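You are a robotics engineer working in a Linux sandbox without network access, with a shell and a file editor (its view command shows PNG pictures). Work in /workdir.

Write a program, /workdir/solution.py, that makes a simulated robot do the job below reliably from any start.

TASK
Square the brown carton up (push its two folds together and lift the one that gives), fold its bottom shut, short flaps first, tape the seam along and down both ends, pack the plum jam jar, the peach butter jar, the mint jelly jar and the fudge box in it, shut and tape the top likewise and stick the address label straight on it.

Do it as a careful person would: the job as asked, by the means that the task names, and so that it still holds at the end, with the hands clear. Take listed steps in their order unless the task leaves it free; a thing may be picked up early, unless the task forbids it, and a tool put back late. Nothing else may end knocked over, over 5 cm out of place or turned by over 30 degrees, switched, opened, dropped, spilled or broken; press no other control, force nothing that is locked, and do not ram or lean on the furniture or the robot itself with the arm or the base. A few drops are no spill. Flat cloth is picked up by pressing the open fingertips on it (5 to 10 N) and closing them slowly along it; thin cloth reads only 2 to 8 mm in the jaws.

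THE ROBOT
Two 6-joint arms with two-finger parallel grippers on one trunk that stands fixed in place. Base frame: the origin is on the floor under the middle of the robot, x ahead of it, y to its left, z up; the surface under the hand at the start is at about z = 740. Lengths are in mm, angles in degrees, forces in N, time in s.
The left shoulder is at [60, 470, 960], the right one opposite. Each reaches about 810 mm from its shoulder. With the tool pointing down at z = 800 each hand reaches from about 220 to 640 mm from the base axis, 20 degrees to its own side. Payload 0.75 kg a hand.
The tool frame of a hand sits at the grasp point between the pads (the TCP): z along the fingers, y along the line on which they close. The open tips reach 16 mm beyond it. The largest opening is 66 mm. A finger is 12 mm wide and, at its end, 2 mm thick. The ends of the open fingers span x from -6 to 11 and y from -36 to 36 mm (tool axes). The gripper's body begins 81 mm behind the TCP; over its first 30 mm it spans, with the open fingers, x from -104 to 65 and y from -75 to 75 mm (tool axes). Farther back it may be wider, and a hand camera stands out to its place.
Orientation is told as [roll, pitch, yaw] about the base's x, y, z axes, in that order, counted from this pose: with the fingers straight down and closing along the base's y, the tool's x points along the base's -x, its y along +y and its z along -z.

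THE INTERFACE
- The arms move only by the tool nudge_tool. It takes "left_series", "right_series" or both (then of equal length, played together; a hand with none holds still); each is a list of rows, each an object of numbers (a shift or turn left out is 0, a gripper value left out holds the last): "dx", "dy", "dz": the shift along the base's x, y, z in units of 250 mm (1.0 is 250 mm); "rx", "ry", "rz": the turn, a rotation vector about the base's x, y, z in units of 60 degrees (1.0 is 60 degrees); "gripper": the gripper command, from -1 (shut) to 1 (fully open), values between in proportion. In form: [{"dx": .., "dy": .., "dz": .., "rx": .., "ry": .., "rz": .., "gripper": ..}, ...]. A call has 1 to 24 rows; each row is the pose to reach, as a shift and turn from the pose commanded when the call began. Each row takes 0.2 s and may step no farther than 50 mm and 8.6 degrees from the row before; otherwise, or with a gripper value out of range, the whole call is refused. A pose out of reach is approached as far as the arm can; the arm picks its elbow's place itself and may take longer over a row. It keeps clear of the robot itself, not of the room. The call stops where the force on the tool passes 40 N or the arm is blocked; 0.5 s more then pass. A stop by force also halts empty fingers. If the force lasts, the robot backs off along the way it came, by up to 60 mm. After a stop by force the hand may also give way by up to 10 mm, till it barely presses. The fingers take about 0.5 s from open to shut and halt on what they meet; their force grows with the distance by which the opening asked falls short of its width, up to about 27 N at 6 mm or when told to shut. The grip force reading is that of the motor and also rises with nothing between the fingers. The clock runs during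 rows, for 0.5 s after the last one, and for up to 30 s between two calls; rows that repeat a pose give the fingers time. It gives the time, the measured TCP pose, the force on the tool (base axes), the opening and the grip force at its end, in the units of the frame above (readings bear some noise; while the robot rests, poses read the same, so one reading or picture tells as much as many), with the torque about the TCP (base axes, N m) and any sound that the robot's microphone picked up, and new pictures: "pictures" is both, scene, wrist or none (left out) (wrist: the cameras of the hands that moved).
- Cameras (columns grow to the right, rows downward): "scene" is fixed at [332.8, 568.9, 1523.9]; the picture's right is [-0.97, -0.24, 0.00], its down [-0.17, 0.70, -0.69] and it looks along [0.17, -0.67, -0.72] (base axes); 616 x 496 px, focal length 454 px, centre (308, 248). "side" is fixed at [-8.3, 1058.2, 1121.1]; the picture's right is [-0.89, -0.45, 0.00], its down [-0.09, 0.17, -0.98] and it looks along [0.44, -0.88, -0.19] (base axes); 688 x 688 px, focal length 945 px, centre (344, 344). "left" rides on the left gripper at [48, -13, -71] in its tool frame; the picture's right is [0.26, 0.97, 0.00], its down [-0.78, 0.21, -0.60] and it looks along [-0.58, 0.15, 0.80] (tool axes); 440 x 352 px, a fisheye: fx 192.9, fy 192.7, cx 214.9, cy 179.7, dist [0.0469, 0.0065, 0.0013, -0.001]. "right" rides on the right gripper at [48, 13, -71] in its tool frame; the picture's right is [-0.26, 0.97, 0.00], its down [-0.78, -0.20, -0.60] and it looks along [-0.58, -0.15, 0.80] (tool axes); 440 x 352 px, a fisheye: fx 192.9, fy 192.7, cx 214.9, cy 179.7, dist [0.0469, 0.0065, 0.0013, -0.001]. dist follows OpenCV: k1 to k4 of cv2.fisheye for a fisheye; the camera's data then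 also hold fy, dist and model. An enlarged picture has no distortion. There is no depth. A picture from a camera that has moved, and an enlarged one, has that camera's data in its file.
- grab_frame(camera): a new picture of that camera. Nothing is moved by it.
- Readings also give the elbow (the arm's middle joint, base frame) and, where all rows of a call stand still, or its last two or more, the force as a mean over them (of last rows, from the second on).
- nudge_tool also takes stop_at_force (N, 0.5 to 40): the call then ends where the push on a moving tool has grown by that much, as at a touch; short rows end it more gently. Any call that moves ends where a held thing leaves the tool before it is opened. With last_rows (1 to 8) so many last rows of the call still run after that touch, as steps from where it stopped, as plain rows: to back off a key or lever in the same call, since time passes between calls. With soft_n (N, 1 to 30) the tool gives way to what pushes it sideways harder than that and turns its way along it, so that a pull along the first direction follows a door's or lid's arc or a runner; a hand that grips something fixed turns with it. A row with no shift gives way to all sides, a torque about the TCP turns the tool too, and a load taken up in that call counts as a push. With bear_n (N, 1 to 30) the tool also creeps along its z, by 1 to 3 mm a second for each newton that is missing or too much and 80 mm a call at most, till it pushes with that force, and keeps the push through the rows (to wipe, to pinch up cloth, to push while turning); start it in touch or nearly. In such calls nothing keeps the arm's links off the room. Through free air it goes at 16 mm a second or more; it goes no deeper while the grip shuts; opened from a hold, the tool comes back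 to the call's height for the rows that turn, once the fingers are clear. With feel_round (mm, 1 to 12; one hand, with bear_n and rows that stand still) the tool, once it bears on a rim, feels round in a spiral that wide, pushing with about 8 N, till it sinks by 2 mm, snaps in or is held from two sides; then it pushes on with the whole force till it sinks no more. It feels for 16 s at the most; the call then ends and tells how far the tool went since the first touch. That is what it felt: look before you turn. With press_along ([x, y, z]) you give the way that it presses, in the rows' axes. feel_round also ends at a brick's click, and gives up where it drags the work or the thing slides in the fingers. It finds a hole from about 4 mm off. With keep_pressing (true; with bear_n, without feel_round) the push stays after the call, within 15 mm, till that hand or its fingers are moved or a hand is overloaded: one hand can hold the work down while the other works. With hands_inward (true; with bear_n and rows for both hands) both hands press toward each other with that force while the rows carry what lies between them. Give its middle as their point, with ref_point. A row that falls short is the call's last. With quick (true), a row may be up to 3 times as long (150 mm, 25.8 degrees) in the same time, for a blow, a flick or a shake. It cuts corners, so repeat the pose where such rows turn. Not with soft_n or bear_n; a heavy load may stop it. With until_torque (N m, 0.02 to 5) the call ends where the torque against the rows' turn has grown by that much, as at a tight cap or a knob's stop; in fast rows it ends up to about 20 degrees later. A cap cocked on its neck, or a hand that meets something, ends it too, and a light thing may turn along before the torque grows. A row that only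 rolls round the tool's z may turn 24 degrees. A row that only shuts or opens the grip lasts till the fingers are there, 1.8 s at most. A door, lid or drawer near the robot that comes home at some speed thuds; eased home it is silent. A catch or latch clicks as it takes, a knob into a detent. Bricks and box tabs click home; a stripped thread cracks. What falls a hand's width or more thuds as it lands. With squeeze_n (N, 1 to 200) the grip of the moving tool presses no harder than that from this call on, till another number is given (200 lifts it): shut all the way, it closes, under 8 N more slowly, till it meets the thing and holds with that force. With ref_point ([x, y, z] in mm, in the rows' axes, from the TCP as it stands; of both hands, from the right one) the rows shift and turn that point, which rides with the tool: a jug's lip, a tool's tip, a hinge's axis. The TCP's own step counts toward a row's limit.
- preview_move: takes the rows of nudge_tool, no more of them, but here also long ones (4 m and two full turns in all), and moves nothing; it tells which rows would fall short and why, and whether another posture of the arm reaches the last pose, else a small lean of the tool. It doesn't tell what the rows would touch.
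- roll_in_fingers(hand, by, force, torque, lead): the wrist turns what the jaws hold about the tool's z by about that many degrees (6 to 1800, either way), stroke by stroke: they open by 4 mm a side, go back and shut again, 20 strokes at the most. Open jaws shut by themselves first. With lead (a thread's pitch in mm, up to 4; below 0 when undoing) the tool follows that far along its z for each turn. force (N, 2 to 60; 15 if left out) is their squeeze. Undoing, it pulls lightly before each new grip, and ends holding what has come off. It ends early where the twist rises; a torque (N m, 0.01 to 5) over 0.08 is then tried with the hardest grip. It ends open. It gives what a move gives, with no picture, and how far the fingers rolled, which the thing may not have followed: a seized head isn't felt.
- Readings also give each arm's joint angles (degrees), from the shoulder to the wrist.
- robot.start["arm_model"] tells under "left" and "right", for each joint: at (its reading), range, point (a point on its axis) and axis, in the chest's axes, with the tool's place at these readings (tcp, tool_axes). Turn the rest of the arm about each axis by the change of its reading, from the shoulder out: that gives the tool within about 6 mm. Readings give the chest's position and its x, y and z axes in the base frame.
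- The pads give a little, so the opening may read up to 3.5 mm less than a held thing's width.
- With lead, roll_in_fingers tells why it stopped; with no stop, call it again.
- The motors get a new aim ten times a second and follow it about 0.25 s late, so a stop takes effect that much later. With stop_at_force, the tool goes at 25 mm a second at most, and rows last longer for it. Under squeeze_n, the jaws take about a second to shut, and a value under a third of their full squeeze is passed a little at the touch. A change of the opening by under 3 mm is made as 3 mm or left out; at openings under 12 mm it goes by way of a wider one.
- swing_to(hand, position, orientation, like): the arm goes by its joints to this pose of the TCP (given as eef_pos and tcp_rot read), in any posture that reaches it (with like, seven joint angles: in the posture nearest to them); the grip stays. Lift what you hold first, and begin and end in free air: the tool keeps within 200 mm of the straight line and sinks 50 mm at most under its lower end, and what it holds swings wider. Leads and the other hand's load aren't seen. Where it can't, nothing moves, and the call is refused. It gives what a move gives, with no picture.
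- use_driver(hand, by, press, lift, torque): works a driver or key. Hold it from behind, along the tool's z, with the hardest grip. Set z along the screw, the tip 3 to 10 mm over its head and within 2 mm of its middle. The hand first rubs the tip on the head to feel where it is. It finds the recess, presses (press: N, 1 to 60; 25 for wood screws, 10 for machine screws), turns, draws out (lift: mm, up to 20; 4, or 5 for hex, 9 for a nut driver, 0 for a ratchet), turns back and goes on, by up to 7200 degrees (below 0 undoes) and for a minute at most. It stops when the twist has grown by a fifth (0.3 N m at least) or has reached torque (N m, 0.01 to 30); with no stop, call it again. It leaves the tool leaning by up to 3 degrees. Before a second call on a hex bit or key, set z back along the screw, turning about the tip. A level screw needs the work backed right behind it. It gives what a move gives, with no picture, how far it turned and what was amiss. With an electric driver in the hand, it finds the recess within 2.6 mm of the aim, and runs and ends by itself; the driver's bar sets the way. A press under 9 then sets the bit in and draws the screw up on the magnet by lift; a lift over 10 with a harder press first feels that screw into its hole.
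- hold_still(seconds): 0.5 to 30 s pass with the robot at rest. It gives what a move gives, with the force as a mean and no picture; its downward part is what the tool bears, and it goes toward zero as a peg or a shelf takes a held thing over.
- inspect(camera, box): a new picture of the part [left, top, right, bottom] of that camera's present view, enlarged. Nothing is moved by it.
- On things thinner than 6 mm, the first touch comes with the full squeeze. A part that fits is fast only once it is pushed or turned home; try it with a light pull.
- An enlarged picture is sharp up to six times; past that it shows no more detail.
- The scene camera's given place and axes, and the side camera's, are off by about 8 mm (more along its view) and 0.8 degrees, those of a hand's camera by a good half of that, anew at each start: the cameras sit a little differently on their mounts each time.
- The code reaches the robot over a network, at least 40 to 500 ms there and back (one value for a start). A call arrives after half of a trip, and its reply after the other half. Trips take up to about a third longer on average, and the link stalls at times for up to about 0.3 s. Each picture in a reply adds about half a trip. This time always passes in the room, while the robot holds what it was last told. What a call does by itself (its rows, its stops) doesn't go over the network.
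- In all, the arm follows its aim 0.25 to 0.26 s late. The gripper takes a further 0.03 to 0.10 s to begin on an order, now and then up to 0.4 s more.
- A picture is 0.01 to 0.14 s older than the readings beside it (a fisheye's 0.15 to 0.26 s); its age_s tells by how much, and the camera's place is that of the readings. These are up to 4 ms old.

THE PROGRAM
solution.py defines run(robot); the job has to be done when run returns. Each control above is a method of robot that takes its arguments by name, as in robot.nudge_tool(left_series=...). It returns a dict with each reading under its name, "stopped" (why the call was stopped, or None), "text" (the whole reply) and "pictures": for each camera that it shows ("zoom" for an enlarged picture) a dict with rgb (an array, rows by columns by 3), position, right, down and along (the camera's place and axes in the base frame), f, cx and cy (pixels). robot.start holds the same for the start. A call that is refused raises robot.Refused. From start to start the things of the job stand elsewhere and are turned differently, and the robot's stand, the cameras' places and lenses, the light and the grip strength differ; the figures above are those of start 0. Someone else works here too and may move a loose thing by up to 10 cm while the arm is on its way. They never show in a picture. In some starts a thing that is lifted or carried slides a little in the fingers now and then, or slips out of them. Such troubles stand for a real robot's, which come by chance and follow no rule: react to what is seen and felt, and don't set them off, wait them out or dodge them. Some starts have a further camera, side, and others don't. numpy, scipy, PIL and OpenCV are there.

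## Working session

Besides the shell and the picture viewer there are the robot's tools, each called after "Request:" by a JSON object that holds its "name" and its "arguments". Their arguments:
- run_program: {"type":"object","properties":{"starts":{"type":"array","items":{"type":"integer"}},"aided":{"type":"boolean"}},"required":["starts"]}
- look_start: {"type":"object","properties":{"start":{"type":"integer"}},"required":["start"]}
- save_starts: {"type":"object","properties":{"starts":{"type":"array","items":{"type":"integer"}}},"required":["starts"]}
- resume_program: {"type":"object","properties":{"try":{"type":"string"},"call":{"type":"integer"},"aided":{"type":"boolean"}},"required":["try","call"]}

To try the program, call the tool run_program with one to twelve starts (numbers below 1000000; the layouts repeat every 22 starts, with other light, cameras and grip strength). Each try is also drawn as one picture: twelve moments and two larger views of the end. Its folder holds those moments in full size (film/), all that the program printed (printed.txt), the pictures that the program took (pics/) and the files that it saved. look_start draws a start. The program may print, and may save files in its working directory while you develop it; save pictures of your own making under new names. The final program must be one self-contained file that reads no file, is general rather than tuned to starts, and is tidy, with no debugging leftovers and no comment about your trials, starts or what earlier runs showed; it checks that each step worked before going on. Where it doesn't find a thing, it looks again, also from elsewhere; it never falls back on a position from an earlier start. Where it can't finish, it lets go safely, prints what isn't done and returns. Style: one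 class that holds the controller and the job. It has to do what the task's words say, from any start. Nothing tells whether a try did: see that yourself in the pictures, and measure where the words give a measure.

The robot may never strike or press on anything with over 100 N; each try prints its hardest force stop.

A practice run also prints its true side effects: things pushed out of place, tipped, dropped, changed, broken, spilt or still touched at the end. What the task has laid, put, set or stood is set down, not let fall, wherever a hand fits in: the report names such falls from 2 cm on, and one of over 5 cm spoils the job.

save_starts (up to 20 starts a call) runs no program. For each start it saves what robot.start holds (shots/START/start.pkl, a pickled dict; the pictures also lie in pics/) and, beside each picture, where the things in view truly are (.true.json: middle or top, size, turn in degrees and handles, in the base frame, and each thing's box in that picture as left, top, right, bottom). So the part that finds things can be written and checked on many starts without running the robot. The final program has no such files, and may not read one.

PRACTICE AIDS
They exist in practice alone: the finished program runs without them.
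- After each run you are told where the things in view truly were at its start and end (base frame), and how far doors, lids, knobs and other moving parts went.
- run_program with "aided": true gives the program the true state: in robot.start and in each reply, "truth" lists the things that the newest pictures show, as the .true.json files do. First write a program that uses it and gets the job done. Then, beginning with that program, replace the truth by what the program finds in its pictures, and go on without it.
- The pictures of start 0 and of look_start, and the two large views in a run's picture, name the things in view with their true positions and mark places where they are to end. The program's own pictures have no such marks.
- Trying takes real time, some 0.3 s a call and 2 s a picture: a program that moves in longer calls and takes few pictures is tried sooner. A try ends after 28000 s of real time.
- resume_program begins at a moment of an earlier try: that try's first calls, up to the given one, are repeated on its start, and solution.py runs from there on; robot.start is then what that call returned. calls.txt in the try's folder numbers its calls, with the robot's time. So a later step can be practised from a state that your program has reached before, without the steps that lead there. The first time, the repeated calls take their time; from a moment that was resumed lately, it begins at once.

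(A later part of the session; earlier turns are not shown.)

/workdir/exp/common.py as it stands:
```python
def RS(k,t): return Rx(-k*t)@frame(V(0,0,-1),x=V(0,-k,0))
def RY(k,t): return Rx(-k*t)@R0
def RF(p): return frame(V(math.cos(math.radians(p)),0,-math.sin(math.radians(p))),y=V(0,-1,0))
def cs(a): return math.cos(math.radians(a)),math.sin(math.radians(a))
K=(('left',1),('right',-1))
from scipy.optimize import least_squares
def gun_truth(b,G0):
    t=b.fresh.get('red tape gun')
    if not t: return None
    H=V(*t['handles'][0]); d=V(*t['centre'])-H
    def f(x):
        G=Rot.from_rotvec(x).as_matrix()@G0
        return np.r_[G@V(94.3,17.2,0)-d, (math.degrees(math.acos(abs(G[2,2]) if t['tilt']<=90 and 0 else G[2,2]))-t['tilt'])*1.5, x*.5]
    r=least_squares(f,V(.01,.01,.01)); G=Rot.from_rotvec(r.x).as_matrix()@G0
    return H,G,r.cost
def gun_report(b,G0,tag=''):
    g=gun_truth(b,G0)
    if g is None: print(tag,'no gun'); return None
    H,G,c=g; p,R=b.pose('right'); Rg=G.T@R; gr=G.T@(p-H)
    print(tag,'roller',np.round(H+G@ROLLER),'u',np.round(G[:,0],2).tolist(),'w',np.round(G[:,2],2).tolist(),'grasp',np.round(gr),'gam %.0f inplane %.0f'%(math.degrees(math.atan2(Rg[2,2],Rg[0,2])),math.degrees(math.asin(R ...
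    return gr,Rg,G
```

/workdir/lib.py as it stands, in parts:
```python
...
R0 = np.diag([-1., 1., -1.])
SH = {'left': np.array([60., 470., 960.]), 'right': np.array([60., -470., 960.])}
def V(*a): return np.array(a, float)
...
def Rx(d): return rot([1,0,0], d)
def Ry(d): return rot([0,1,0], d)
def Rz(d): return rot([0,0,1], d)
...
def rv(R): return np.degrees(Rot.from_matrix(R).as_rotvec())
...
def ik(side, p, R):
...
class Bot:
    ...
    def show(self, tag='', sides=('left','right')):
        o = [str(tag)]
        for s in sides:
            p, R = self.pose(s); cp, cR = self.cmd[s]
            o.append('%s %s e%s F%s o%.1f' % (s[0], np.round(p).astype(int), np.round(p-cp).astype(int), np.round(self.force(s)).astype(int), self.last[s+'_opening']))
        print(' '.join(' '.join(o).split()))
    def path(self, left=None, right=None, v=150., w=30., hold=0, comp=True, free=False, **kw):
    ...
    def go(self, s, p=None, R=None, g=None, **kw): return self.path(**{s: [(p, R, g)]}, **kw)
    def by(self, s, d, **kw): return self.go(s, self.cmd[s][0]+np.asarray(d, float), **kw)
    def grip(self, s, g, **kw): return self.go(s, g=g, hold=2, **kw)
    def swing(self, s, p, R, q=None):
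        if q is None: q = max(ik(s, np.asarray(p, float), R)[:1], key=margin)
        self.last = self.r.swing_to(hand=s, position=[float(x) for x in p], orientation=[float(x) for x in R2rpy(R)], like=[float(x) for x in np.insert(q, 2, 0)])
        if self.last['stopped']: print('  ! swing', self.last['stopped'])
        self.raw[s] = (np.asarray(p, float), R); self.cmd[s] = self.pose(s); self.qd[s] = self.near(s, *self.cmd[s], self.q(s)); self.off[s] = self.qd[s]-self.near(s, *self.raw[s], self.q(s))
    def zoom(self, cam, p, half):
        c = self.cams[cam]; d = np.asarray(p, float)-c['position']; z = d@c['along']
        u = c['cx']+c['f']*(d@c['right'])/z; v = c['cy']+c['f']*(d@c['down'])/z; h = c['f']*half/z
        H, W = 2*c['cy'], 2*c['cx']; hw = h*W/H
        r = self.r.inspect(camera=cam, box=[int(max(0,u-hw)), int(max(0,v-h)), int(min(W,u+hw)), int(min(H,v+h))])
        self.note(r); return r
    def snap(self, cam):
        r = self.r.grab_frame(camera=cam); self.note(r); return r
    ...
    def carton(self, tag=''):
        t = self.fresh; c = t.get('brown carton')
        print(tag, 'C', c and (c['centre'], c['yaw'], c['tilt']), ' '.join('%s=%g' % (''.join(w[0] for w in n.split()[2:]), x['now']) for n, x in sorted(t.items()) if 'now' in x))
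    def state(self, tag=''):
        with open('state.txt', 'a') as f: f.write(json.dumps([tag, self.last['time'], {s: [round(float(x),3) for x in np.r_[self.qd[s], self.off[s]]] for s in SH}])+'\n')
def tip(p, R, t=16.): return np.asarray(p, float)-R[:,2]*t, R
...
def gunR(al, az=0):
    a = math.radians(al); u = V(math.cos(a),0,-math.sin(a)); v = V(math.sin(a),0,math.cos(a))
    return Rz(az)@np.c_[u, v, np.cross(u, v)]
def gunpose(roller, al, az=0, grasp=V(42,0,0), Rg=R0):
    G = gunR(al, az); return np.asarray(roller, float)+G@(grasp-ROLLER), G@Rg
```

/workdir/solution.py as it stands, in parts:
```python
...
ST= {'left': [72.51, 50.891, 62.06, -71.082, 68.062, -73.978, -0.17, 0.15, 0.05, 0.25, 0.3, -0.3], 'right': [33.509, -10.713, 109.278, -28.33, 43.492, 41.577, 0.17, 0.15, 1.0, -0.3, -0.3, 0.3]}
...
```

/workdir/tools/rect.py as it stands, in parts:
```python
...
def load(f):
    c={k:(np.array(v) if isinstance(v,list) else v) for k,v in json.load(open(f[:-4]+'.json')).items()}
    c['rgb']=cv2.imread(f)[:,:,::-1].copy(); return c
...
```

View /workdir/view/a.jpg

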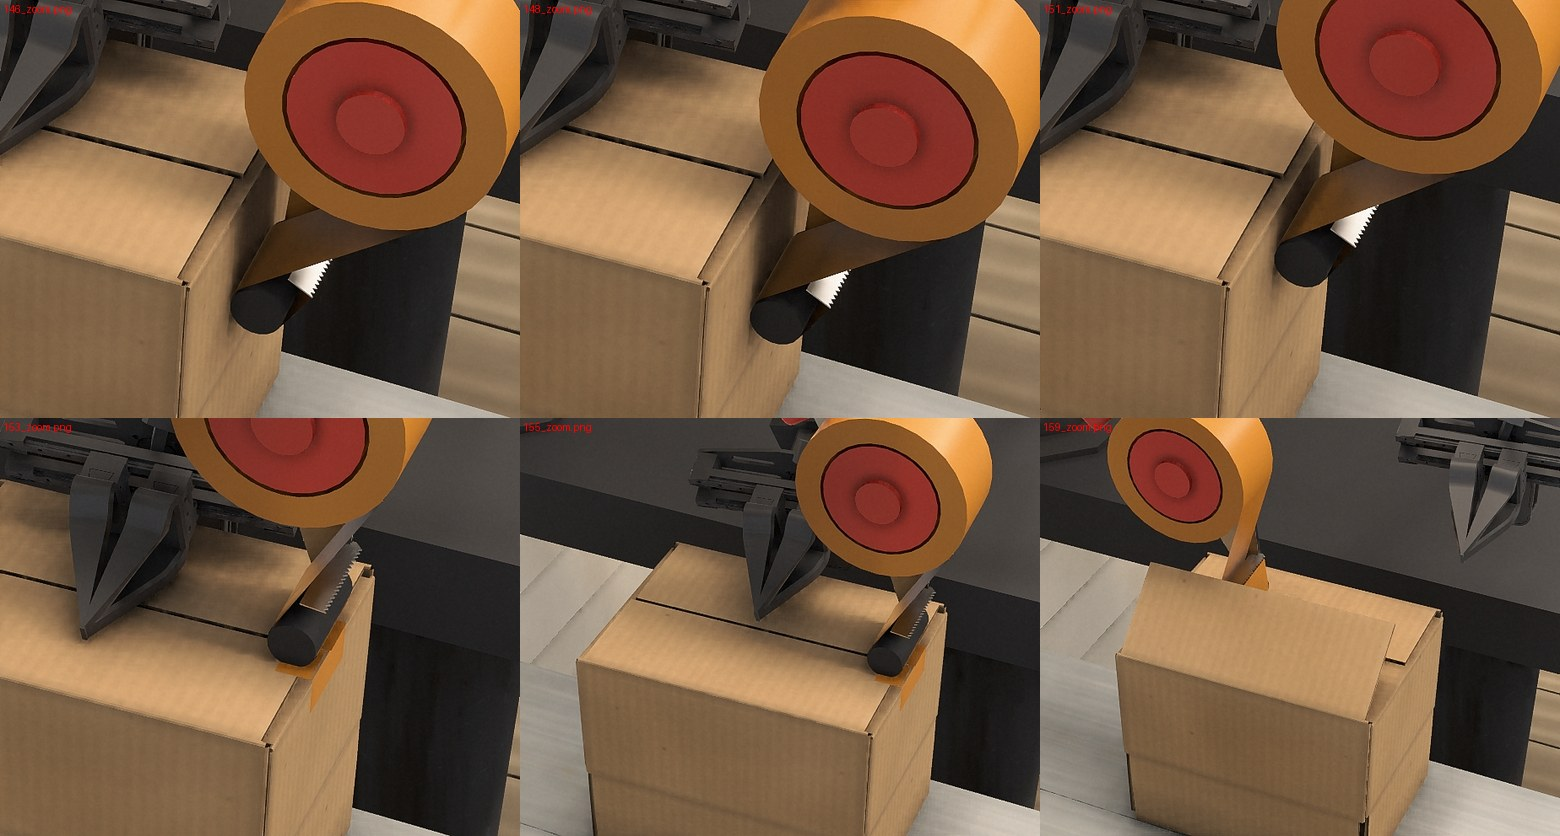

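```bash
cd /workdir; cat shots/2/pics/000_side.json; cat > exp/e13.py <<'E'
def run(robot):
    b=Bot(robot,ST)
    G=Rz(6); p=V(450,-290,1080)
    b.go('right',p,G@Ry(-75)@R0,w=20); b.go('right',p+V(-30,0,60),G@Ry(-50)@R0,w=20)
    b.by('left',(0,-70,0),v=40)
    b.zoom('scene',p+V(0,80,-120),260); S=list(gun_report(b,G@Ry(85),'g')); b.carton(); b.show()
    t=b.fresh['brown carton']; Y=Rz(t['yaw']+90); AZ=t['yaw']+180; C=V(*t['centre'])+Y@V(74.5,0,50); print(C)
    def P(y,z,al): return gunpose(C+Y@V(8,y,z),al,AZ,S[0],S[1])
    def look(t,al,at=V(0,60,20),half=140,upd=True,cam='scene'):
        b.show(t); b.zoom(cam,C+at,half); b.carton(); r=gun_report(b,gunR(al,AZ),t)
        if r and upd: S[:]=r
    b.go('right',*P(-60,110,60),w=20); 
    b.go('right',*P(60,80,60),w=20); b.go('right',*P(135,35,68),w=20)
    b.go('right',*P(135,-40,80),v=60); b.go('right',*P(130,-40,88),v=60); look('c',88,V(0,100,0),160)
    b.state('wall')
    for y in (115,105,95):
        b.go('right',*P(y,-40,88),v=40); look(y,88,V(0,100,-30),70,False,'side')
    for z in (-25,-10):
        b.go('right',*P(100,z,88),v=40); look(z,88,V(0,100,-30),70,False,'side')
    b.state('up')
E
./mk exp/e13.py 2 26 hang
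```

```text
{"position": [108.2, 841.3, 1293.7], "right": [-0.8697, -0.4936, 0.0], "down": [-0.2412, 0.4249, -0.8725], "along": [0.4307, -0.7588, -0.4886], "f": 630.9, "cx": 344.0, "cy": 344.0, "age_s": 0.054}resume /workdir/runs/026_start2 104
```

Request:
{"name": "resume_program", "arguments": {"try": "026_start2", "call": 104, "aided": true}}

```text
start 2: the program crashed; ended at 137 s after 2 calls; force stops 0; side effects: parcel back bottom is still touched; parcel gun is still touched; parcel front bottom is still touched; picture: runs/030_start2/film.png
truly, at the start (base frame, mm): brown carton middle [465.0, 82.0, 742.0], turned -90.0 degrees; plum jam jar middle [665.0, 209.0, 773.0], turned -21.0 degrees; brown carton inside top [423.0, 82.0, 816.0], turned -90.0 degrees; peach butter jar middle [664.0, 446.0, 773.0], turned -117.0 degrees; mint jelly jar middle [583.0, -393.0, 773.0], turned -55.0 degrees; fudge box middle [712.0, -365.0, 760.0], turned 94.0 degrees; address label middle [415.0, 380.0, 815.0], turned -90.0 degrees; brown carton left bottom flap middle [384.0, 110.0, 748.0], turned to 0.0 degrees (shut 90.0, open 0.0); label feeder middle [441.0, 380.0, 777.0], turned -90.0 degrees; brown carton left wall middle [465.0, 110.0, 748.0], turned to 2.0 degrees (shut 90.0, open 0.0); brown carton front bottom flap middle [380.0, 82.0, 742.0], turned to 0.0 degrees (shut 90.0, open 0.0); brown carton left top flap middle [546.0, 110.0, 748.0], turned to 0.0 degrees (shut 90.0, open 0.0); brown carton front top flap middle [550.0, 82.0, 742.0], turned to 0.0 degrees (shut 90.0, open 0.0); brown carton back bottom flap middle [380.0, -62.0, 751.0], turned to 0.0 degrees (shut 90.0, open 0.0); brown carton back wall middle [465.0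, -62.0, 751.0], turned to 178.0 degrees (shut 90.0, open 0.0); brown carton right bottom flap middle [384.0, -90.0, 744.0], turned to -0.0 degrees (shut 90.0, open 0.0)
truly, at the end (base frame, mm): brown carton middle [319.0, -33.0, 861.0], turned -88.0 degrees; plum jam jar middle [665.0, 209.0, 773.0], turned -21.0 degrees; brown carton inside top [393.0, -31.0, 904.0], turned -88.0 degrees; peach butter jar middle [664.0, 446.0, 773.0], turned -117.0 degrees; mint jelly jar middle [583.0, -393.0, 773.0], turned -55.0 degrees; fudge box middle [712.0, -365.0, 760.0], turned 94.0 degrees; address label middle [415.0, 380.0, 815.0], turned -90.0 degrees; brown carton back bottom flap middle [431.0, -34.0, 909.0], turned to 90.5 degrees (shut 90.0, open 0.0); brown carton front bottom flap middle [356.0, -32.0, 910.0], turned to 89.2 degrees (shut 90.0, open 0.0); brown carton right bottom flap middle [396.0, -98.0, 904.0], turned to 93.3 degrees (shut 90.0, open 0.0); brown carton left bottom flap middle [391.0, 32.0, 905.0], turned to 91.9 degrees (shut 90.0, open 0.0); brown carton back wall middle [468.0, -32.0, 861.0], turned to 91.4 degrees (shut 90.0, open 0.0); brown carton right wall middle [396.0, -135.0, 861.0], turned to 88.6 degrees (shut 90.0, open 0.0); brown carton left wall middle [390.0, 69.0, 861.0], turned to 88.6 degrees (shut 90.0, open 0.0); red tape gun middle [422.0, -273.0, 1022.0], turned -146.0 degrees; brown carton back top flap middle [467.0, -32.0, 776.0], turned to 1.6 degrees (shut 90.0, open 0.0)
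truly, parts that move: brown carton left bottom flap turns from 90 (shut) to 0 (open) degrees: 0 at the start, 0 to 91.9 on the way, 91.9 at the end; brown carton left wall turns from 90 (shut) to 0 (open) degrees: 2 at the start, 2 to 88.6 on the way, 88.6 at the end; brown carton front bottom flap turns from 90 (shut) to 0 (open) degrees: 0 at the start, 0 to 89.2 on the way, 89.2 at the end; brown carton left top flap turns from 90 (shut) to 0 (open) degrees: 0 at the start, 0 to 0 on the way, 0 at the end; brown carton front top flap turns from 90 (shut) to 0 (open) degrees: 0 at the start, 0 to 2.7 on the way, 2.7 at the end; brown carton back bottom flap turns from 90 (shut) to 0 (open) degrees: 0 at the start, 0 to 90.5 on the way, 90.5 at the end; brown carton back wall turns from 90 (shut) to 0 (open) degrees: 178 at the start, 91.4 to 178 on the way, 91.4 at the end; brown carton right bottom flap turns from 90 (shut) to 0 (open) degrees: -0 at the start, -0 to 93.3 on the way, 93.3 at the end
Traceback (most recent call last):
  File "solution.py", line 180, in run
    b.by('left',(0,-70,0),v=40)
    ~~~~^^^^^^^^^^^^^^^^^^^^^^^
  File "solution.py", line 117, in by
    def by(self, s, d, **kw): return self.go(s, self.cmd[s][0]+np.asarray(d, float), **kw)
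                                     ~~~~~~~^^^^^^^^^^^^^^^^^^^^^^^^^^^^^^^^^^^^^^^^^^^^^^
  File "solution.py", line 116, in go
    def go(self, s, p=None, R=None, g=None, **kw): return self.path(**{s: [(p, R, g)]}, **kw)
                                                          ~~~~~~~~~^^^^^^^^^^^^^^^^^^^^^^^^^^
  File "solution.py", line 83, in path
    q = self.near(s, *mix(cur[s], tg[s], i/n), st[s][0]); dq = q-st[s][0]
  File "solution.py", line 58, in near
    if not sol: raise RuntimeError('unreachable %s %s %s' % (s, p, R[:,2]))
                ^^^^^^^^^^^^^^^^^^^^^^^^^^^^^^^^^^^^^^^^^^^^^^^^^^^^^^^^^^^
RuntimeError: unreachable left [ 405.  -104.1  901.8] [ 0.9  0.  -0.4]
```

```bash
cd /workdir; cat > exp/e13.py <<'E'
def run(robot):
    b=Bot(robot,ST)
    G=Rz(6); p=V(450,-290,1080)
    b.go('right',p,G@Ry(-75)@R0,w=20); b.go('right',p+V(-30,0,60),G@Ry(-50)@R0,w=20)
    b.zoom('scene',p+V(0,80,-120),260); S=list(gun_report(b,G@Ry(85),'g'))
    C=V(393,-33,911); AZ=92; Y=Rz(2)
    def P(y,z,al): return gunpose(C+Y@V(12,y,z),al,AZ,S[0],S[1])
    def look(t,al,at=V(0,60,20),half=140,upd=True,cam='scene'):
        b.show(t,['right']); b.zoom(cam,C+at,half); r=gun_report(b,gunR(al,AZ),t); print(b.fresh['brown carton']['centre'],b.last['right_wrist_torque'])
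        if r and upd: S[:]=r
    b.go('right',*P(-60,110,60),w=20); 
    b.go('right',*P(60,80,60),w=20); b.go('right',*P(135,35,66),w=20)
    b.go('right',*P(132,-35,74),v=60); look('c',74,V(0,100,0),160)
    b.go('right',*P(115,-35,78),v=40)
    b.state('wall')
    for y,al in ((105,80),(95,82),(85,84),(75,86)):
        b.go('right',*P(y,-35,al),v=40); look(y,82,V(0,100,-20),70,False,'side')
    for z in (-20,-5):
        b.go('right',*P(75,z,86),v=40); look(z,82,V(0,100,-20),70,False,'side')
    b.state('up'); print(S)
E
./mk exp/e13.py 2 26 hang
```

```text
resume /workdir/runs/026_start2 104
```

Request:
{"name": "resume_program", "arguments": {"try": "026_start2", "call": 104, "aided": true}}

```text
start 2: the program crashed; ended at 149 s after 17 calls; force stops 0; side effects: parcel back bottom is still touched; parcel gun is still touched; parcel front bottom is still touched; picture: runs/031_start2/film.png
truly, at the start (base frame, mm): brown carton middle [465.0, 82.0, 742.0], turned -90.0 degrees; plum jam jar middle [665.0, 209.0, 773.0], turned -21.0 degrees; brown carton inside top [423.0, 82.0, 816.0], turned -90.0 degrees; peach butter jar middle [664.0, 446.0, 773.0], turned -117.0 degrees; mint jelly jar middle [583.0, -393.0, 773.0], turned -55.0 degrees; fudge box middle [712.0, -365.0, 760.0], turned 94.0 degrees; address label middle [415.0, 380.0, 815.0], turned -90.0 degrees; brown carton left bottom flap middle [384.0, 110.0, 748.0], turned to 0.0 degrees (shut 90.0, open 0.0); label feeder middle [441.0, 380.0, 777.0], turned -90.0 degrees; brown carton left wall middle [465.0, 110.0, 748.0], turned to 2.0 degrees (shut 90.0, open 0.0); brown carton front bottom flap middle [380.0, 82.0, 742.0], turned to 0.0 degrees (shut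 90.0, open 0.0); brown carton left top flap middle [546.0, 110.0, 748.0], turned to 0.0 degrees (shut 90.0, open 0.0); brown carton front top flap middle [550.0, 82.0, 742.0], turned to 0.0 degrees (shut 90.0, open 0.0); brown carton back bottom flap middle [380.0, -62.0, 751.0], turned to 0.0 degrees (shut 90.0, open 0.0); brown carton back wall middle [465.0, -62.0, 751.0], turned to 178.0 degrees (shut 90.0, open 0.0); brown carton right bottom flap middle [384.0, -90.0, 744.0], turned to -0.0 degrees (shut 90.0, open 0.0)
truly, at the end (base frame, mm): brown carton middle [319.0, -34.0, 861.0], turned -88.0 degrees; plum jam jar middle [665.0, 209.0, 773.0], turned -21.0 degrees; brown carton inside top [393.0, -31.0, 904.0], turned -88.0 degrees; peach butter jar middle [664.0, 446.0, 773.0], turned -117.0 degrees; mint jelly jar middle [583.0, -393.0, 773.0], turned -55.0 degrees; fudge box middle [712.0, -365.0, 760.0], turned 94.0 degrees; address label middle [415.0, 380.0, 815.0], turned -90.0 degrees; brown carton back bottom flap middle [431.0, -34.0, 909.0], turned to 90.5 degrees (shut 90.0, open 0.0); brown carton front bottom flap middle [356.0, -32.0, 910.0], turned to 89.2 degrees (shut 90.0, open 0.0); brown carton right bottom flap middle [396.0, -98.0, 904.0], turned to 93.3 degrees (shut 90.0, open 0.0); brown carton left bottom flap middle [390.0, 32.0, 905.0], turned to 91.9 degrees (shut 90.0, open 0.0); brown carton back wall middle [468.0, -32.0, 861.0], turned to 91.4 degrees (shut 90.0, open 0.0); brown carton left wall middle [390.0, 69.0, 861.0], turned to 88.6 degrees (shut 90.0, open 0.0); red tape gun middle [395.0, 103.0, 1009.0], turned 95.0 degrees; brown carton back top flap middle [467.0, -32.0, 776.0], turned to 1.5 degrees (shut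 90.0, open 0.0); brown carton front top flap middle [321.0, -33.0, 776.0], turned to 2.8 degrees (shut 90.0, open 0.0)
truly, parts that move: brown carton left bottom flap turns from 90 (shut) to 0 (open) degrees: 0 at the start, 0 to 91.9 on the way, 91.9 at the end; brown carton left wall turns from 90 (shut) to 0 (open) degrees: 2 at the start, 2 to 88.6 on the way, 88.6 at the end; brown carton front bottom flap turns from 90 (shut) to 0 (open) degrees: 0 at the start, 0 to 89.2 on the way, 89.2 at the end; brown carton left top flap turns from 90 (shut) to 0 (open) degrees: 0 at the start, 0 to 0 on the way, 0 at the end; brown carton front top flap turns from 90 (shut) to 0 (open) degrees: 0 at the start, 0 to 2.8 on the way, 2.8 at the end; brown carton back bottom flap turns from 90 (shut) to 0 (open) degrees: 0 at the start, 0 to 90.5 on the way, 90.5 at the end; brown carton back wall turns from 90 (shut) to 0 (open) degrees: 178 at the start, 91.4 to 178 on the way, 91.4 at the end; brown carton right bottom flap turns from 90 (shut) to 0 (open) degrees: -0 at the start, -0 to 93.3 on the way, 93.3 at the end
g roller [ 414. -333.  891.] u [-0.1, -0.06, -0.99] w [0.99, 0.1, -0.1] grasp [-17.  -6. -17.] gam 56 inplane 2 c0.2
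c r [ 384 60 1108] e[ -1 1 -11] F[-2 -8 -8] o21.7
c roller [393. 104. 864.] u [-0.02, 0.28, -0.96] w [1.0, 0.07, -0.0] grasp [-19.  -9. -12.] gam 55 inplane -0 c0.5
[319.0, -33.0, 861.0] [-0.17, 0.1, 0.11]
105 r [ 386 59 1114] e[ -4 4 -10] F[-3 -7 -8] o21.7
105 roller [394.  81. 867.] u [-0.03, 0.2, -0.98] w [1.0, 0.04, -0.02] grasp [-18.  -7. -13.] gam 55 inplane -1 c0.6
[319.0, -34.0, 861.0] [0.59, -0.06, 0.07]
95 r [ 385 59 1115] e[-5 6 -9] F[-3 -6 -8] o22.0
95 roller [393.  80. 868.] u [-0.02, 0.19, -0.98] w [1.0, 0.01, -0.02] grasp [-18.  -7. -13.] gam 55 inplane -0 c0.0
[319.0, -34.0, 861.0] [0.7, 0.05, 0.11]
85 r [ 385 58 1115] e[-5 6 -9] F[-2 -5 -8] o22.0
85 roller [393.  81. 868.] u [-0.02, 0.21, -0.98] w [1.0, 0.01, -0.02] grasp [-18.  -6. -13.] gam 55 inplane -2 c0.3
[319.0, -34.0, 861.0] [0.87, -0.01, 0.1]
75 r [ 385 57 1115] e[-5 6 -9] F[-2 -5 -7] o22.8
75 roller [393.  80. 867.] u [-0.02, 0.21, -0.98] w [1.0, 0.01, -0.02] grasp [-20.  -6. -13.] gam 55 inplane -3 c0.3
[319.0, -34.0, 861.0] [0.95, 0.0, 0.13]
Traceback (most recent call last):
  File "solution.py", line 194, in run
    b.go('right',*P(75,z,86),v=40); look(z,82,V(0,100,-20),70,False,'side')
    ~~~~^^^^^^^^^^^^^^^^^^^^^^^^^^
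  File "solution.py", line 116, in go
    def go(self, s, p=None, R=None, g=None, **kw): return self.path(**{s: [(p, R, g)]}, **kw)
                                                          ~~~~~~~~~^^^^^^^^^^^^^^^^^^^^^^^^^^
  File "solution.py", line 83, in path
    q = self.near(s, *mix(cur[s], tg[s], i/n), st[s][0]); dq = q-st[s][0]
  File "solution.py", line 58, in near
    if not sol: raise RuntimeError('unreachable %s %s %s' % (s, p, R[:,2]))
                ^^^^^^^^^^^^^^^^^^^^^^^^^^^^^^^^^^^^^^^^^^^^^^^^^^^^^^^^^^^
RuntimeError: unreachable right [ 390.    50.7 1131.4] [ 0.8  0.1 -0.6]
```

```bash
cd /workdir; ./pv 31 3 520 3 8
```

```text
(no output)
```

View /workdir/view/a.jpg

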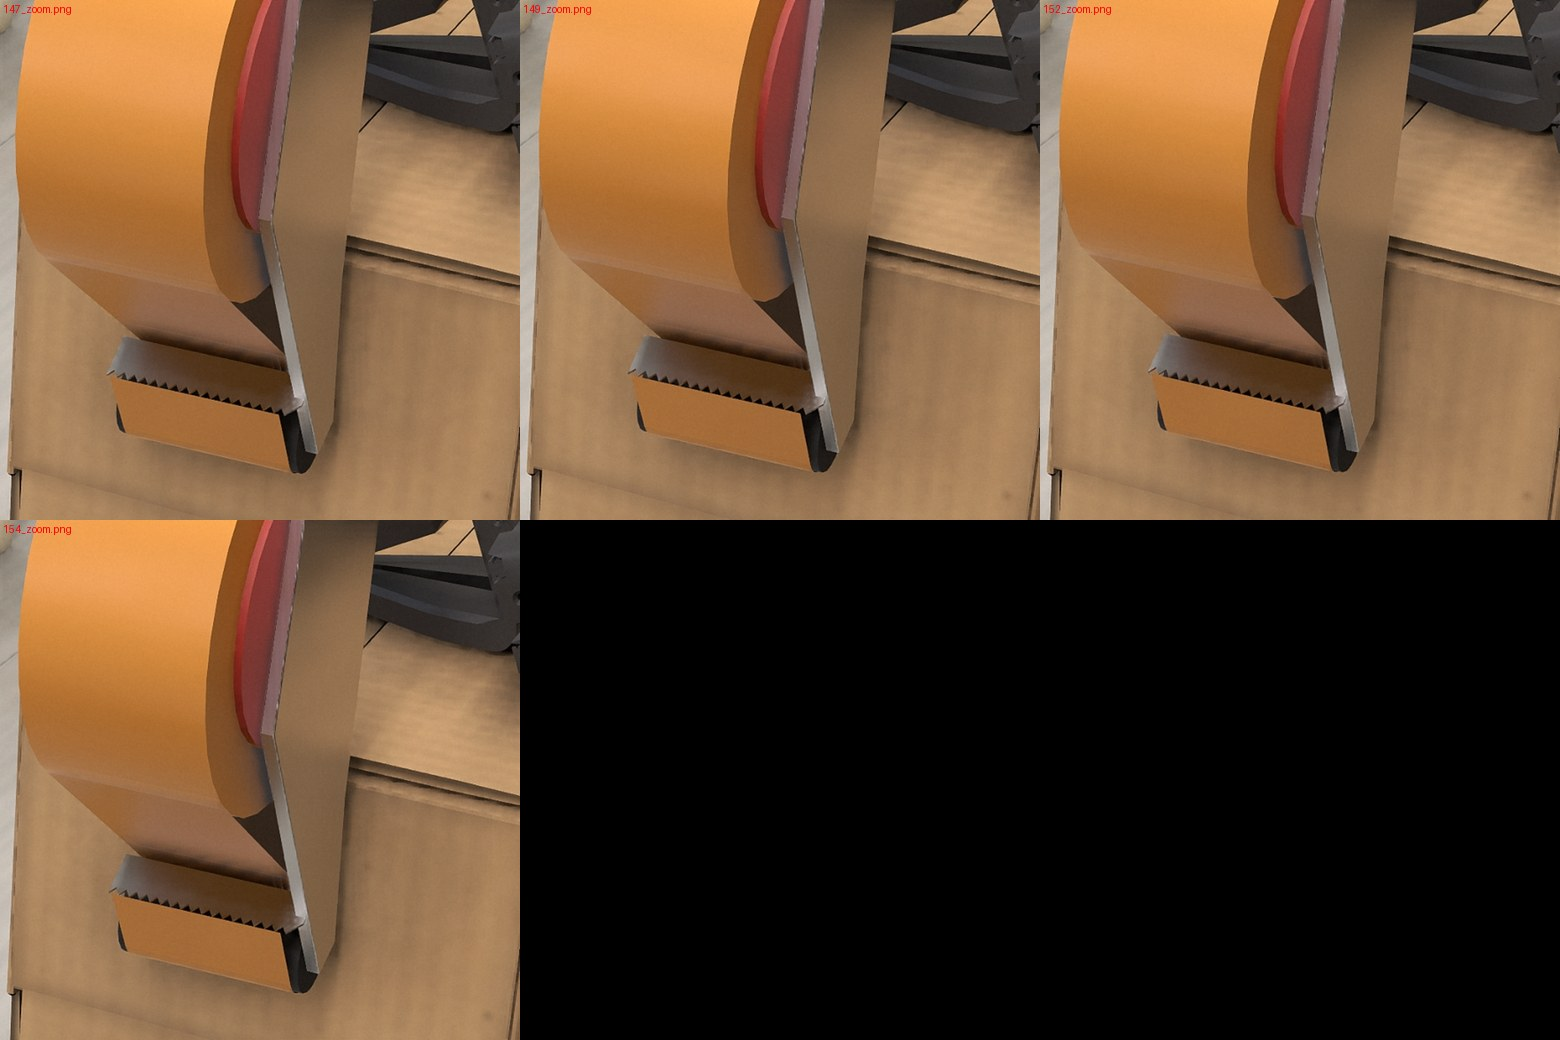

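```bash
cd /workdir
cat > /tmp/t.py <<'E'
exec(open('lib.py').read()); exec(open('exp/common.py').read())
def show(tag,s,p,R): print(tag,np.round(p),[np.round(q).astype(int).tolist() for q in ik(s,p,R)])
for yaw in (3,-30,-60,-90):
    C=V(402,-32,910)+(V(415,10,910)-V(402,-32,910))*(3-yaw)/93; Y=Rz(yaw)
    def far(a,out=0,lift=0): return tip(C+Y@(V(74.5,0,0)+Ry(-a)@V(lift,-72-out,45)),Y@Ry(-a)@RS(-1,60))
    show(yaw,'right',*far(0))
for a in (30,68): show(a,'right',*far(a))
show('out','right',*far(68,50))
def near(x,h,p=25): return tip(C+Y@V(x,-10,h),Y@RF(p))
for x,h in ((-110,110),(-90,58),(17,0)): show('L','left',*near(x,h))
G=Rz(6); g=V(397,-290,769)+G@V(50,0,0)
for r in (0,30,60,90): show(r,'right',g+V(0,0,r*1.5),G@Rx(r)@R0)
for x,z,al in ((135,60,70),(130,-45,90),(115,0,85),(0,13,60),(-115,13,40),(-115,-45,25),(-115,-45,55)):
    show((x,z,al),'right',*gunpose(C+V(x,0,z),al,0,V(50,0,0),R0))
import json
sys=__import__('sys'); sys.path.insert(0,'tools')
E
python3 /tmp/t.py; cat tools/rect.py | head -40
```

```text
3 [ 481. -114.  963.] [[23, 29, 87, 69, 61, 75], [23, 29, 87, -111, -61, -105]]
-30 [ 428. -129.  963.] [[34, 9, 119, 103, 23, 62], [34, 9, 119, -77, -23, -118]]
-60 [ 374. -111.  963.] [[59, 5, 124, -103, 25, -60], [59, 5, 124, 77, -25, 120]]
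-90 [329. -65. 963.] [[77, 21, 101, -69, 64, -67], [77, 21, 101, 111, -64, 113]]
30 [329. -38. 956.] [[79, 35, 81, -65, 83, -99], [79, 35, 81, 115, -83, 81]]
68 [329. -15. 930.] [[80, 55, 58, -73, 102, -134], [80, 55, 58, 107, -102, 46]]
out [279. -15. 930.] [[85, 53, 61, -70, 106, -131], [85, 53, 61, 110, -106, 49]]
L [ 405.  135. 1027.] [[24, 10, 107, 76, 59, 73], [24, 10, 107, -104, -59, -107]]
L [405. 115. 975.] [[27, 16, 109, 82, 55, 63], [27, 16, 109, -98, -55, -117]]
L [405.   8. 917.] [[39, 32, 96, 91, 45, 61], [39, 32, 96, -89, -45, -119]]
0 [ 447. -285.  769.] [[26, 33, 101, 0, 46, 20], [26, 33, 101, -180, -46, -160]]
30 [ 447. -285.  814.] [[12, 28, 107, 41, 50, -22], [12, 28, 107, -139, -50, 158]]
60 [ 447. -285.  859.] [[2, 32, 107, 66, 70, -46], [2, 32, 107, -114, -70, 134]]
90 [ 447. -285.  904.] [[-2, 40, 106, 83, 94, -56], [-2, 40, 106, -97, -94, 124]]
(135, 60, 70) [ 522.   10. 1149.] [[31, 41, 49, 90, 59, 70], [31, 41, 49, -90, -59, -110]]
(130, -45, 90) [ 580.   10. 1043.] [[28, 61, 31, 91, 62, 88], [28, 61, 31, -89, -62, -92]]
(115, 0, 85) [ 549.   10. 1090.] [[30, 49, 46, 92, 60, 80], [30, 49, 46, -88, -60, -100]]
(0, 13, 60) [ 356.   10. 1095.] [[43, 16, 101, 113, 52, 25], [43, 16, 101, -67, -52, -155]]
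(-115, 13, 40) [ 186.   10. 1064.] [[66, 3, 126, 145, 45, -24], [66, 3, 126, -35, -45, 156]]
(-115, -45, 25) [153.  10. 972.] [[72, 17, 133, 159, 61, -54], [72, 17, 133, -21, -61, 126]]
(-115, -45, 55) [ 227.   10. 1031.] [[59, 11, 124, 140, 53, -8], [59, 11, 124, -40, -53, 172]]
import json,cv2,numpy as np
def load(f):
    c={k:(np.array(v) if isinstance(v,list) else v) for k,v in json.load(open(f[:-4]+'.json')).items()}
    c['rgb']=cv2.imread(f)[:,:,::-1].copy(); return c
def proj(c,P):
    d=np.asarray(P,float)-c['position']; x,y,z=d@c['right'],d@c['down'],d@c['along']
    if c.get('model')=='fisheye':
        r=np.hypot(x,y)+1e-9; t=np.arctan2(r,z); k=c['dist']; td=t*(1+k[0]*t**2+k[1]*t**4+k[2]*t**6+k[3]*t**8)
        return np.stack([c['cx']+c['f']*td*x/r,c['cy']+c['fy']*td*y/r],-1)
    return np.stack([c['cx']+c['f']*x/z,c['cy']+c['f']*y/z],-1)
def ortho(c,o,u,v,ur,vr,s=3,grid=10):
    """picture of the plane o+a*u+b*v; a to the right, b up"""
    a=np.arange(ur[0],ur[1],1/s); b=np.arange(vr[1],vr[0],-1/s); A,B=np.meshgrid(a,b)
    px=proj(c,np.array(o)+A[...,None]*np.array(u)+B[...,None]*np.array(v)).astype(np.float32)-.5
    im=cv2.remap(c['rgb'],px[...,0],px[...,1],cv2.INTER_CUBIC)
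    if grid:
        g=im.copy()
        for x in range(int(np.ceil(ur[0]/grid))*grid,ur[1],grid):
            cv2.line(g,(int((x-ur[0])*s),0),(int((x-ur[0])*s),im.shape[0]),(0,0,255) if x%50==0 else (0,255,255),1)
            if x%50==0: cv2.putText(im,str(x),(int((x-ur[0])*s)+2,12),0,.45,(0,0,255),1)
        for y in range(int(np.ceil(vr[0]/grid))*grid,vr[1],grid):
            cv2.line(g,(0,int((vr[1]-y)*s)),(im.shape[1],int((vr[1]-y)*s)),(0,0,255) if y%50==0 else (0,255,255),1)
            if y%50==0: cv2.putText(im,str(y),(2,int((vr[1]-y)*s)-2),0,.45,(0,0,255),1)
        im=cv2.addWeighted(im,.75,g,.25,0)
    return im
def save(im,f='/workdir/view/a.jpg'): cv2.imwrite(f,np.ascontiguousarray(im[:,:,::-1]),[1,90])
```

View /workdir/shots/2/pics/000_scene.png

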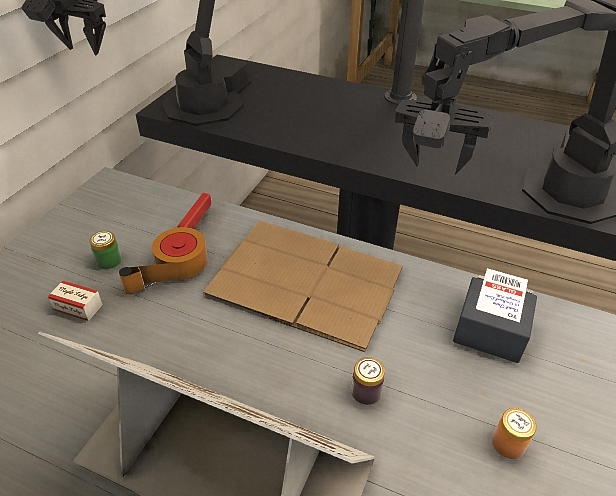

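```bash
cd /workdir; python3 - <<'E'
import sys; sys.path.insert(0,'tools'); from rect import *
c=load('shots/2/pics/000_scene.png'); d=c['along']+c['right']*(400-c['cx'])/c['f']+c['down']*(97-c['cy'])/c['f']; print('post',c['position']+d*(833-c['position'][2])/d[2])
s=open('lib.py').read()
s=s.replace("""        if not sol: raise RuntimeError('unreachable %s %s %s' % (s, p, R[:,2]))
""","""        if not sol:
            w = p-R[:,2]*199.7-SH[s]; d = np.linalg.norm(w); print('  ! far', s, round(d-605)); sol = ik(s, p-w*(1-603/d), R)
""")
open('lib.py','w').write(s)
E
cat >> exp/common.py <<'E'
def carton_truth(b):
    """centre of the upper face and rotation (x toward the back wall) of the bottom-up carton"""
    t=b.fresh['brown carton']; Y=Rz(t['yaw']+90); return V(*t['centre'])+Y@V(74.5,0,50),Y
E
cat > exp/e14.py <<'E'
def run(robot):
    b=Bot(robot,ST)
    C=V(402,-32,910); Y=Rz(3)
    def look(t): b.show(t); b.zoom('scene',C,170); b.carton()
    b.path(**{s:[(b.cmd[s][0]+V(-20,k*70,70),None,66*(k<0))] for s,k in K},free=True)
    b.swing('left',V(400,260,1050),RY(1,20))
    def turn(t,up=0):
        Ct=C+(V(415,10,910)-C)*t; Yt=Rz(3-93*t); return tip(Ct+Yt@V(74.5,-30,50+up),Yt@RS(-1,25))
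    b.swing('right',*turn(0,70)); b.go('right',*turn(0),v=60); b.grip('right',0)
    b.path(right=[turn(t) for t in np.linspace(0,1,10)],v=60,w=20); b.grip('right',66); b.go('right',*turn(1,60),v=60); look('turned')
    C,Y=carton_truth(b); print(C,rv(Y))
    def far(a,out=0,lift=0): 
        return tip(C+Y@(V(74.5,0,0)+Ry(-a)@V(lift,-72-out,45)),Y@Ry(-a)@RS(-1,60))
    def near(x,h,p=25): return tip(C+Y@V(x,-10,h),Y@RF(p))
    def narc(a,r=58,out=0): c,n=cs(a); return near(-74.5+r*n-(2+out)*c,r*c+(2+out)*n+3)
    b.by('right',(-100,-30,0))
    b.swing('left',*near(-130,110)); b.swing('right',*far(0,70))
    b.path(left=[narc(0,58,15)],right=[far(0)],v=60); b.grip('right',0); look('pinch')
    b.path(left=[narc(a) for a in (0,15,30,45,55,65)],right=[far(a) for a in (0,5,15,30,50,68)],v=50); look(65)
    b.path(left=[near(-10,35),near(20,37),near(20,27)],v=50)
    b.go('right',*far(68,0,3),14,hold=2); b.go('right',*far(68,50,3),v=50)
    b.go('left',*near(17,-15),v=40); look('hold')
    b.by('right',(0,-120,80),g=50)
    b.state('hold')
    H=V(397,-290,769); G=Rz(6); U=50; g=H+G@V(U,0,0)
    b.swing('right',g+V(0,0,150),G@R0); b.go('right',g+V(0,0,60),G@R0,50); b.go('right',g,v=60)
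    b.grip('right',0); b.state('gun')
    def roll(r,up=0): c,n=cs(r); return g+V(0,0,29*c+48*n-29+up),G@Rx(r)@R0
    b.path(right=[roll(r) for r in (10,20,30,40)],w=20); b.zoom('scene',g+V(60,0,30),170); gun_report(b,G@Rx(40),40); b.show()
    b.path(right=[roll(55,30),roll(75,90),roll(90,200)],w=20); b.zoom('scene',g+V(60,0,200),200); gun_report(b,G@Rx(90),90); b.show(); b.snap('right')
    b.state('lifted')
E
./mk exp/e14.py 2 22 short
```

```text
post [-195.93663181  -11.30039379  833.        ]resume /workdir/runs/022_start2 73
```

Request:
{"name": "resume_program", "arguments": {"try": "022_start2", "call": 73, "aided": true}}

```text
start 2: the program ran to its end; ended at 142 s after 33 calls; force stops 0; side effects: parcel gun is still touched; parcel front bottom is still touched; picture: runs/032_start2/film.png
truly, at the start (base frame, mm): brown carton middle [465.0, 82.0, 742.0], turned -90.0 degrees; plum jam jar middle [665.0, 209.0, 773.0], turned -21.0 degrees; brown carton inside top [423.0, 82.0, 816.0], turned -90.0 degrees; peach butter jar middle [664.0, 446.0, 773.0], turned -117.0 degrees; mint jelly jar middle [583.0, -393.0, 773.0], turned -55.0 degrees; fudge box middle [712.0, -365.0, 760.0], turned 94.0 degrees; address label middle [415.0, 380.0, 815.0], turned -90.0 degrees; brown carton left bottom flap middle [384.0, 110.0, 748.0], turned to 0.0 degrees (shut 90.0, open 0.0); label feeder middle [441.0, 380.0, 777.0], turned -90.0 degrees; brown carton left wall middle [465.0, 110.0, 748.0], turned to 2.0 degrees (shut 90.0, open 0.0); brown carton front bottom flap middle [380.0, 82.0, 742.0], turned to 0.0 degrees (shut 90.0, open 0.0); brown carton left top flap middle [546.0, 110.0, 748.0], turned to 0.0 degrees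 (shut 90.0, open 0.0); brown carton front top flap middle [550.0, 82.0, 742.0], turned to 0.0 degrees (shut 90.0, open 0.0); brown carton back bottom flap middle [380.0, -62.0, 751.0], turned to 0.0 degrees (shut 90.0, open 0.0); brown carton back wall middle [465.0, -62.0, 751.0], turned to 178.0 degrees (shut 90.0, open 0.0); brown carton right bottom flap middle [384.0, -90.0, 744.0], turned to -0.0 degrees (shut 90.0, open 0.0)
truly, at the end (base frame, mm): brown carton middle [322.0, 57.0, 858.0], turned -129.0 degrees; plum jam jar middle [665.0, 209.0, 773.0], turned -21.0 degrees; brown carton inside top [373.0, 16.0, 912.0], turned -129.0 degrees; peach butter jar middle [664.0, 446.0, 773.0], turned -117.0 degrees; mint jelly jar middle [583.0, -393.0, 773.0], turned -55.0 degrees; fudge box middle [712.0, -365.0, 760.0], turned 94.0 degrees; address label middle [415.0, 380.0, 815.0], turned -90.0 degrees; brown carton back bottom flap middle [418.0, -30.0, 967.0], turned to 3.3 degrees (shut 90.0, open 0.0); brown carton left bottom flap middle [410.0, 65.0, 913.0], turned to 91.8 degrees (shut 90.0, open 0.0); brown carton back wall middle [431.0, -40.0, 883.0], turned to 92.7 degrees (shut 90.0, open 0.0); red tape gun middle [482.0, -273.0, 992.0], turned 9.0 degrees; brown carton front bottom flap middle [343.0, 40.0, 915.0], turned to 84.3 degrees (shut 90.0, open 0.0); brown carton right bottom flap middle [331.0, -38.0, 912.0], turned to 93.2 degrees (shut 90.0, open 0.0); brown carton left wall middle [441.0, 87.0, 871.0], turned to 87.3 degrees (shut 90.0, open 0.0); brown carton right wall middle [312.0, -71.0, 871.0], turned to 87.3 degrees (shut 90.0, open 0.0); brown carton back top flap middle [442.0, -49.0, 800.0], turned to 0.7 degrees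 (shut 90.0, open 0.0)
truly, parts that move: brown carton left bottom flap turns from 90 (shut) to 0 (open) degrees: 0 at the start, 0 to 92 on the way, 91.8 at the end; brown carton left wall turns from 90 (shut) to 0 (open) degrees: 2 at the start, 2 to 88.2 on the way, 87.3 at the end; brown carton front bottom flap turns from 90 (shut) to 0 (open) degrees: 0 at the start, 0 to 84.3 on the way, 84.3 at the end; brown carton left top flap turns from 90 (shut) to 0 (open) degrees: 0 at the start, 0 to 0 on the way, 0 at the end; brown carton front top flap turns from 90 (shut) to 0 (open) degrees: 0 at the start, 0 to 3.8 on the way, 3.8 at the end; brown carton back bottom flap turns from 90 (shut) to 0 (open) degrees: 0 at the start, 0 to 15.3 on the way, 3.3 at the end; brown carton back wall turns from 90 (shut) to 0 (open) degrees: 178 at the start, 91.8 to 178 on the way, 92.7 at the end; brown carton right bottom flap turns from 90 (shut) to 0 (open) degrees: -0 at the start, -0 to 93.3 on the way, 93.2 at the end
  ! limit right [ 44.6  20.5  82.    1.9  52.6 175.5]
  ! limit right [  45.6   19.9   82.9   -0.4   52.2 -179. ]
  ! ['right hand out of reach, approached as far as the arm can: row 15 (row 15: joint 6 at its end (1 is at the shoulder); short by 5.0 mm and 3.0 degrees)']
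  ! ['right hand out of reach, approached as far as the arm can: row 1 (row 1: joint 6 at its end (1 is at the shoulder); short by 5.0 mm and 3.0 degrees)']
turned l [ 401 260 1037] e[-2 2 0] F[ 3 -1 1] o0.0 r [ 436 -90 1047] e[ 58 -26 13] F[ 1 0 -3] o65.5
 C ([352.0, 37.0, 861.0], -127.0, 90) bbf=0.8 btf=0.4 bw=92.7 fbf=0.4 lbf=91.9 lw=87.3 rbf=93.3 rtf=-0 rw=87.3
[411.5  -7.8 911. ] [  0.   0. -37.]
  ! ['right hand out of reach, approached as far as the arm can: row 2 (row 2: joint 6 at its end (1 is at the shoulder); short by 27.0 mm and 1.0 degrees)']
pinch l [321 47 979] e[ 0 -1 1] F[-1 4 0] o0.0 r [ 421 -121 966] e[2 0 2] F[-2 -2 2] o2.4
 C ([346.0, 38.0, 861.0], -127.0, 90) bbf=2.9 btf=0.4 bw=92.7 fbf=1.6 lbf=91.9 lw=87.3 rbf=93.3 rtf=-0 rw=87.3
  ! ['right hand out of reach, approached as far as the arm can: row 6 (row 6: joint 4 at its end (1 is at the shoulder); short by 4.0 mm and 2.0 degrees)']
65 l [353 20 974] e[-23 13 27] F[-7 7 2] o0.0 r [ 418 -122 964] e[ 38 -30 33] F[ 8 -1 1] o2.4
 C ([352.0, 33.0, 861.0], -128.0, 90) bbf=15.3 bw=92.2 fbf=29 ftf=0.7 lbf=91.9 lw=87.8 rbf=93.3 rtf=-0 rw=87.8
hold l [388 -5 934] e[-19 12 31] F[ 3 -2 5] o0.0 r [ 379 -158 975] e[ 28 -26 41] F[ 3 3 -1] o13.6
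 C ([323.0, 56.0, 858.0], -129.0, 82) bbf=3.3 btf=0.7 bw=92.7 fbf=79.2 lbf=91.8 ltf=0 lw=87.3 rbf=93.2 rw=87.3
40 roller [ 620. -282.  765.] u [0.98, 0.17, -0.0] w [0.1, -0.58, 0.81] grasp [56.  1.  4.] gam -88 inplane 3 c0.1
l [387 -4 930] e[-20 13 27] F[1 0 5] o0.0 r [ 446 -286 790] e[ 0 -1 -3] F[ 0 1 -1] o21.7
90 roller [ 614. -257.  938.] u [0.99, 0.16, -0.01] w [0.16, -0.98, 0.09] grasp [58.  8.  7.] gam -87 inplane 4 c0.6
l [387 -4 929] e[-20 14 26] F[1 0 4] o0.0 r [ 447 -286 982] e[ 1 -1 -6] F[ 1 0 -7] o21.7
```

```bash
cd /workdir; ./pv 32 4 400
```

```text
(no output)
```

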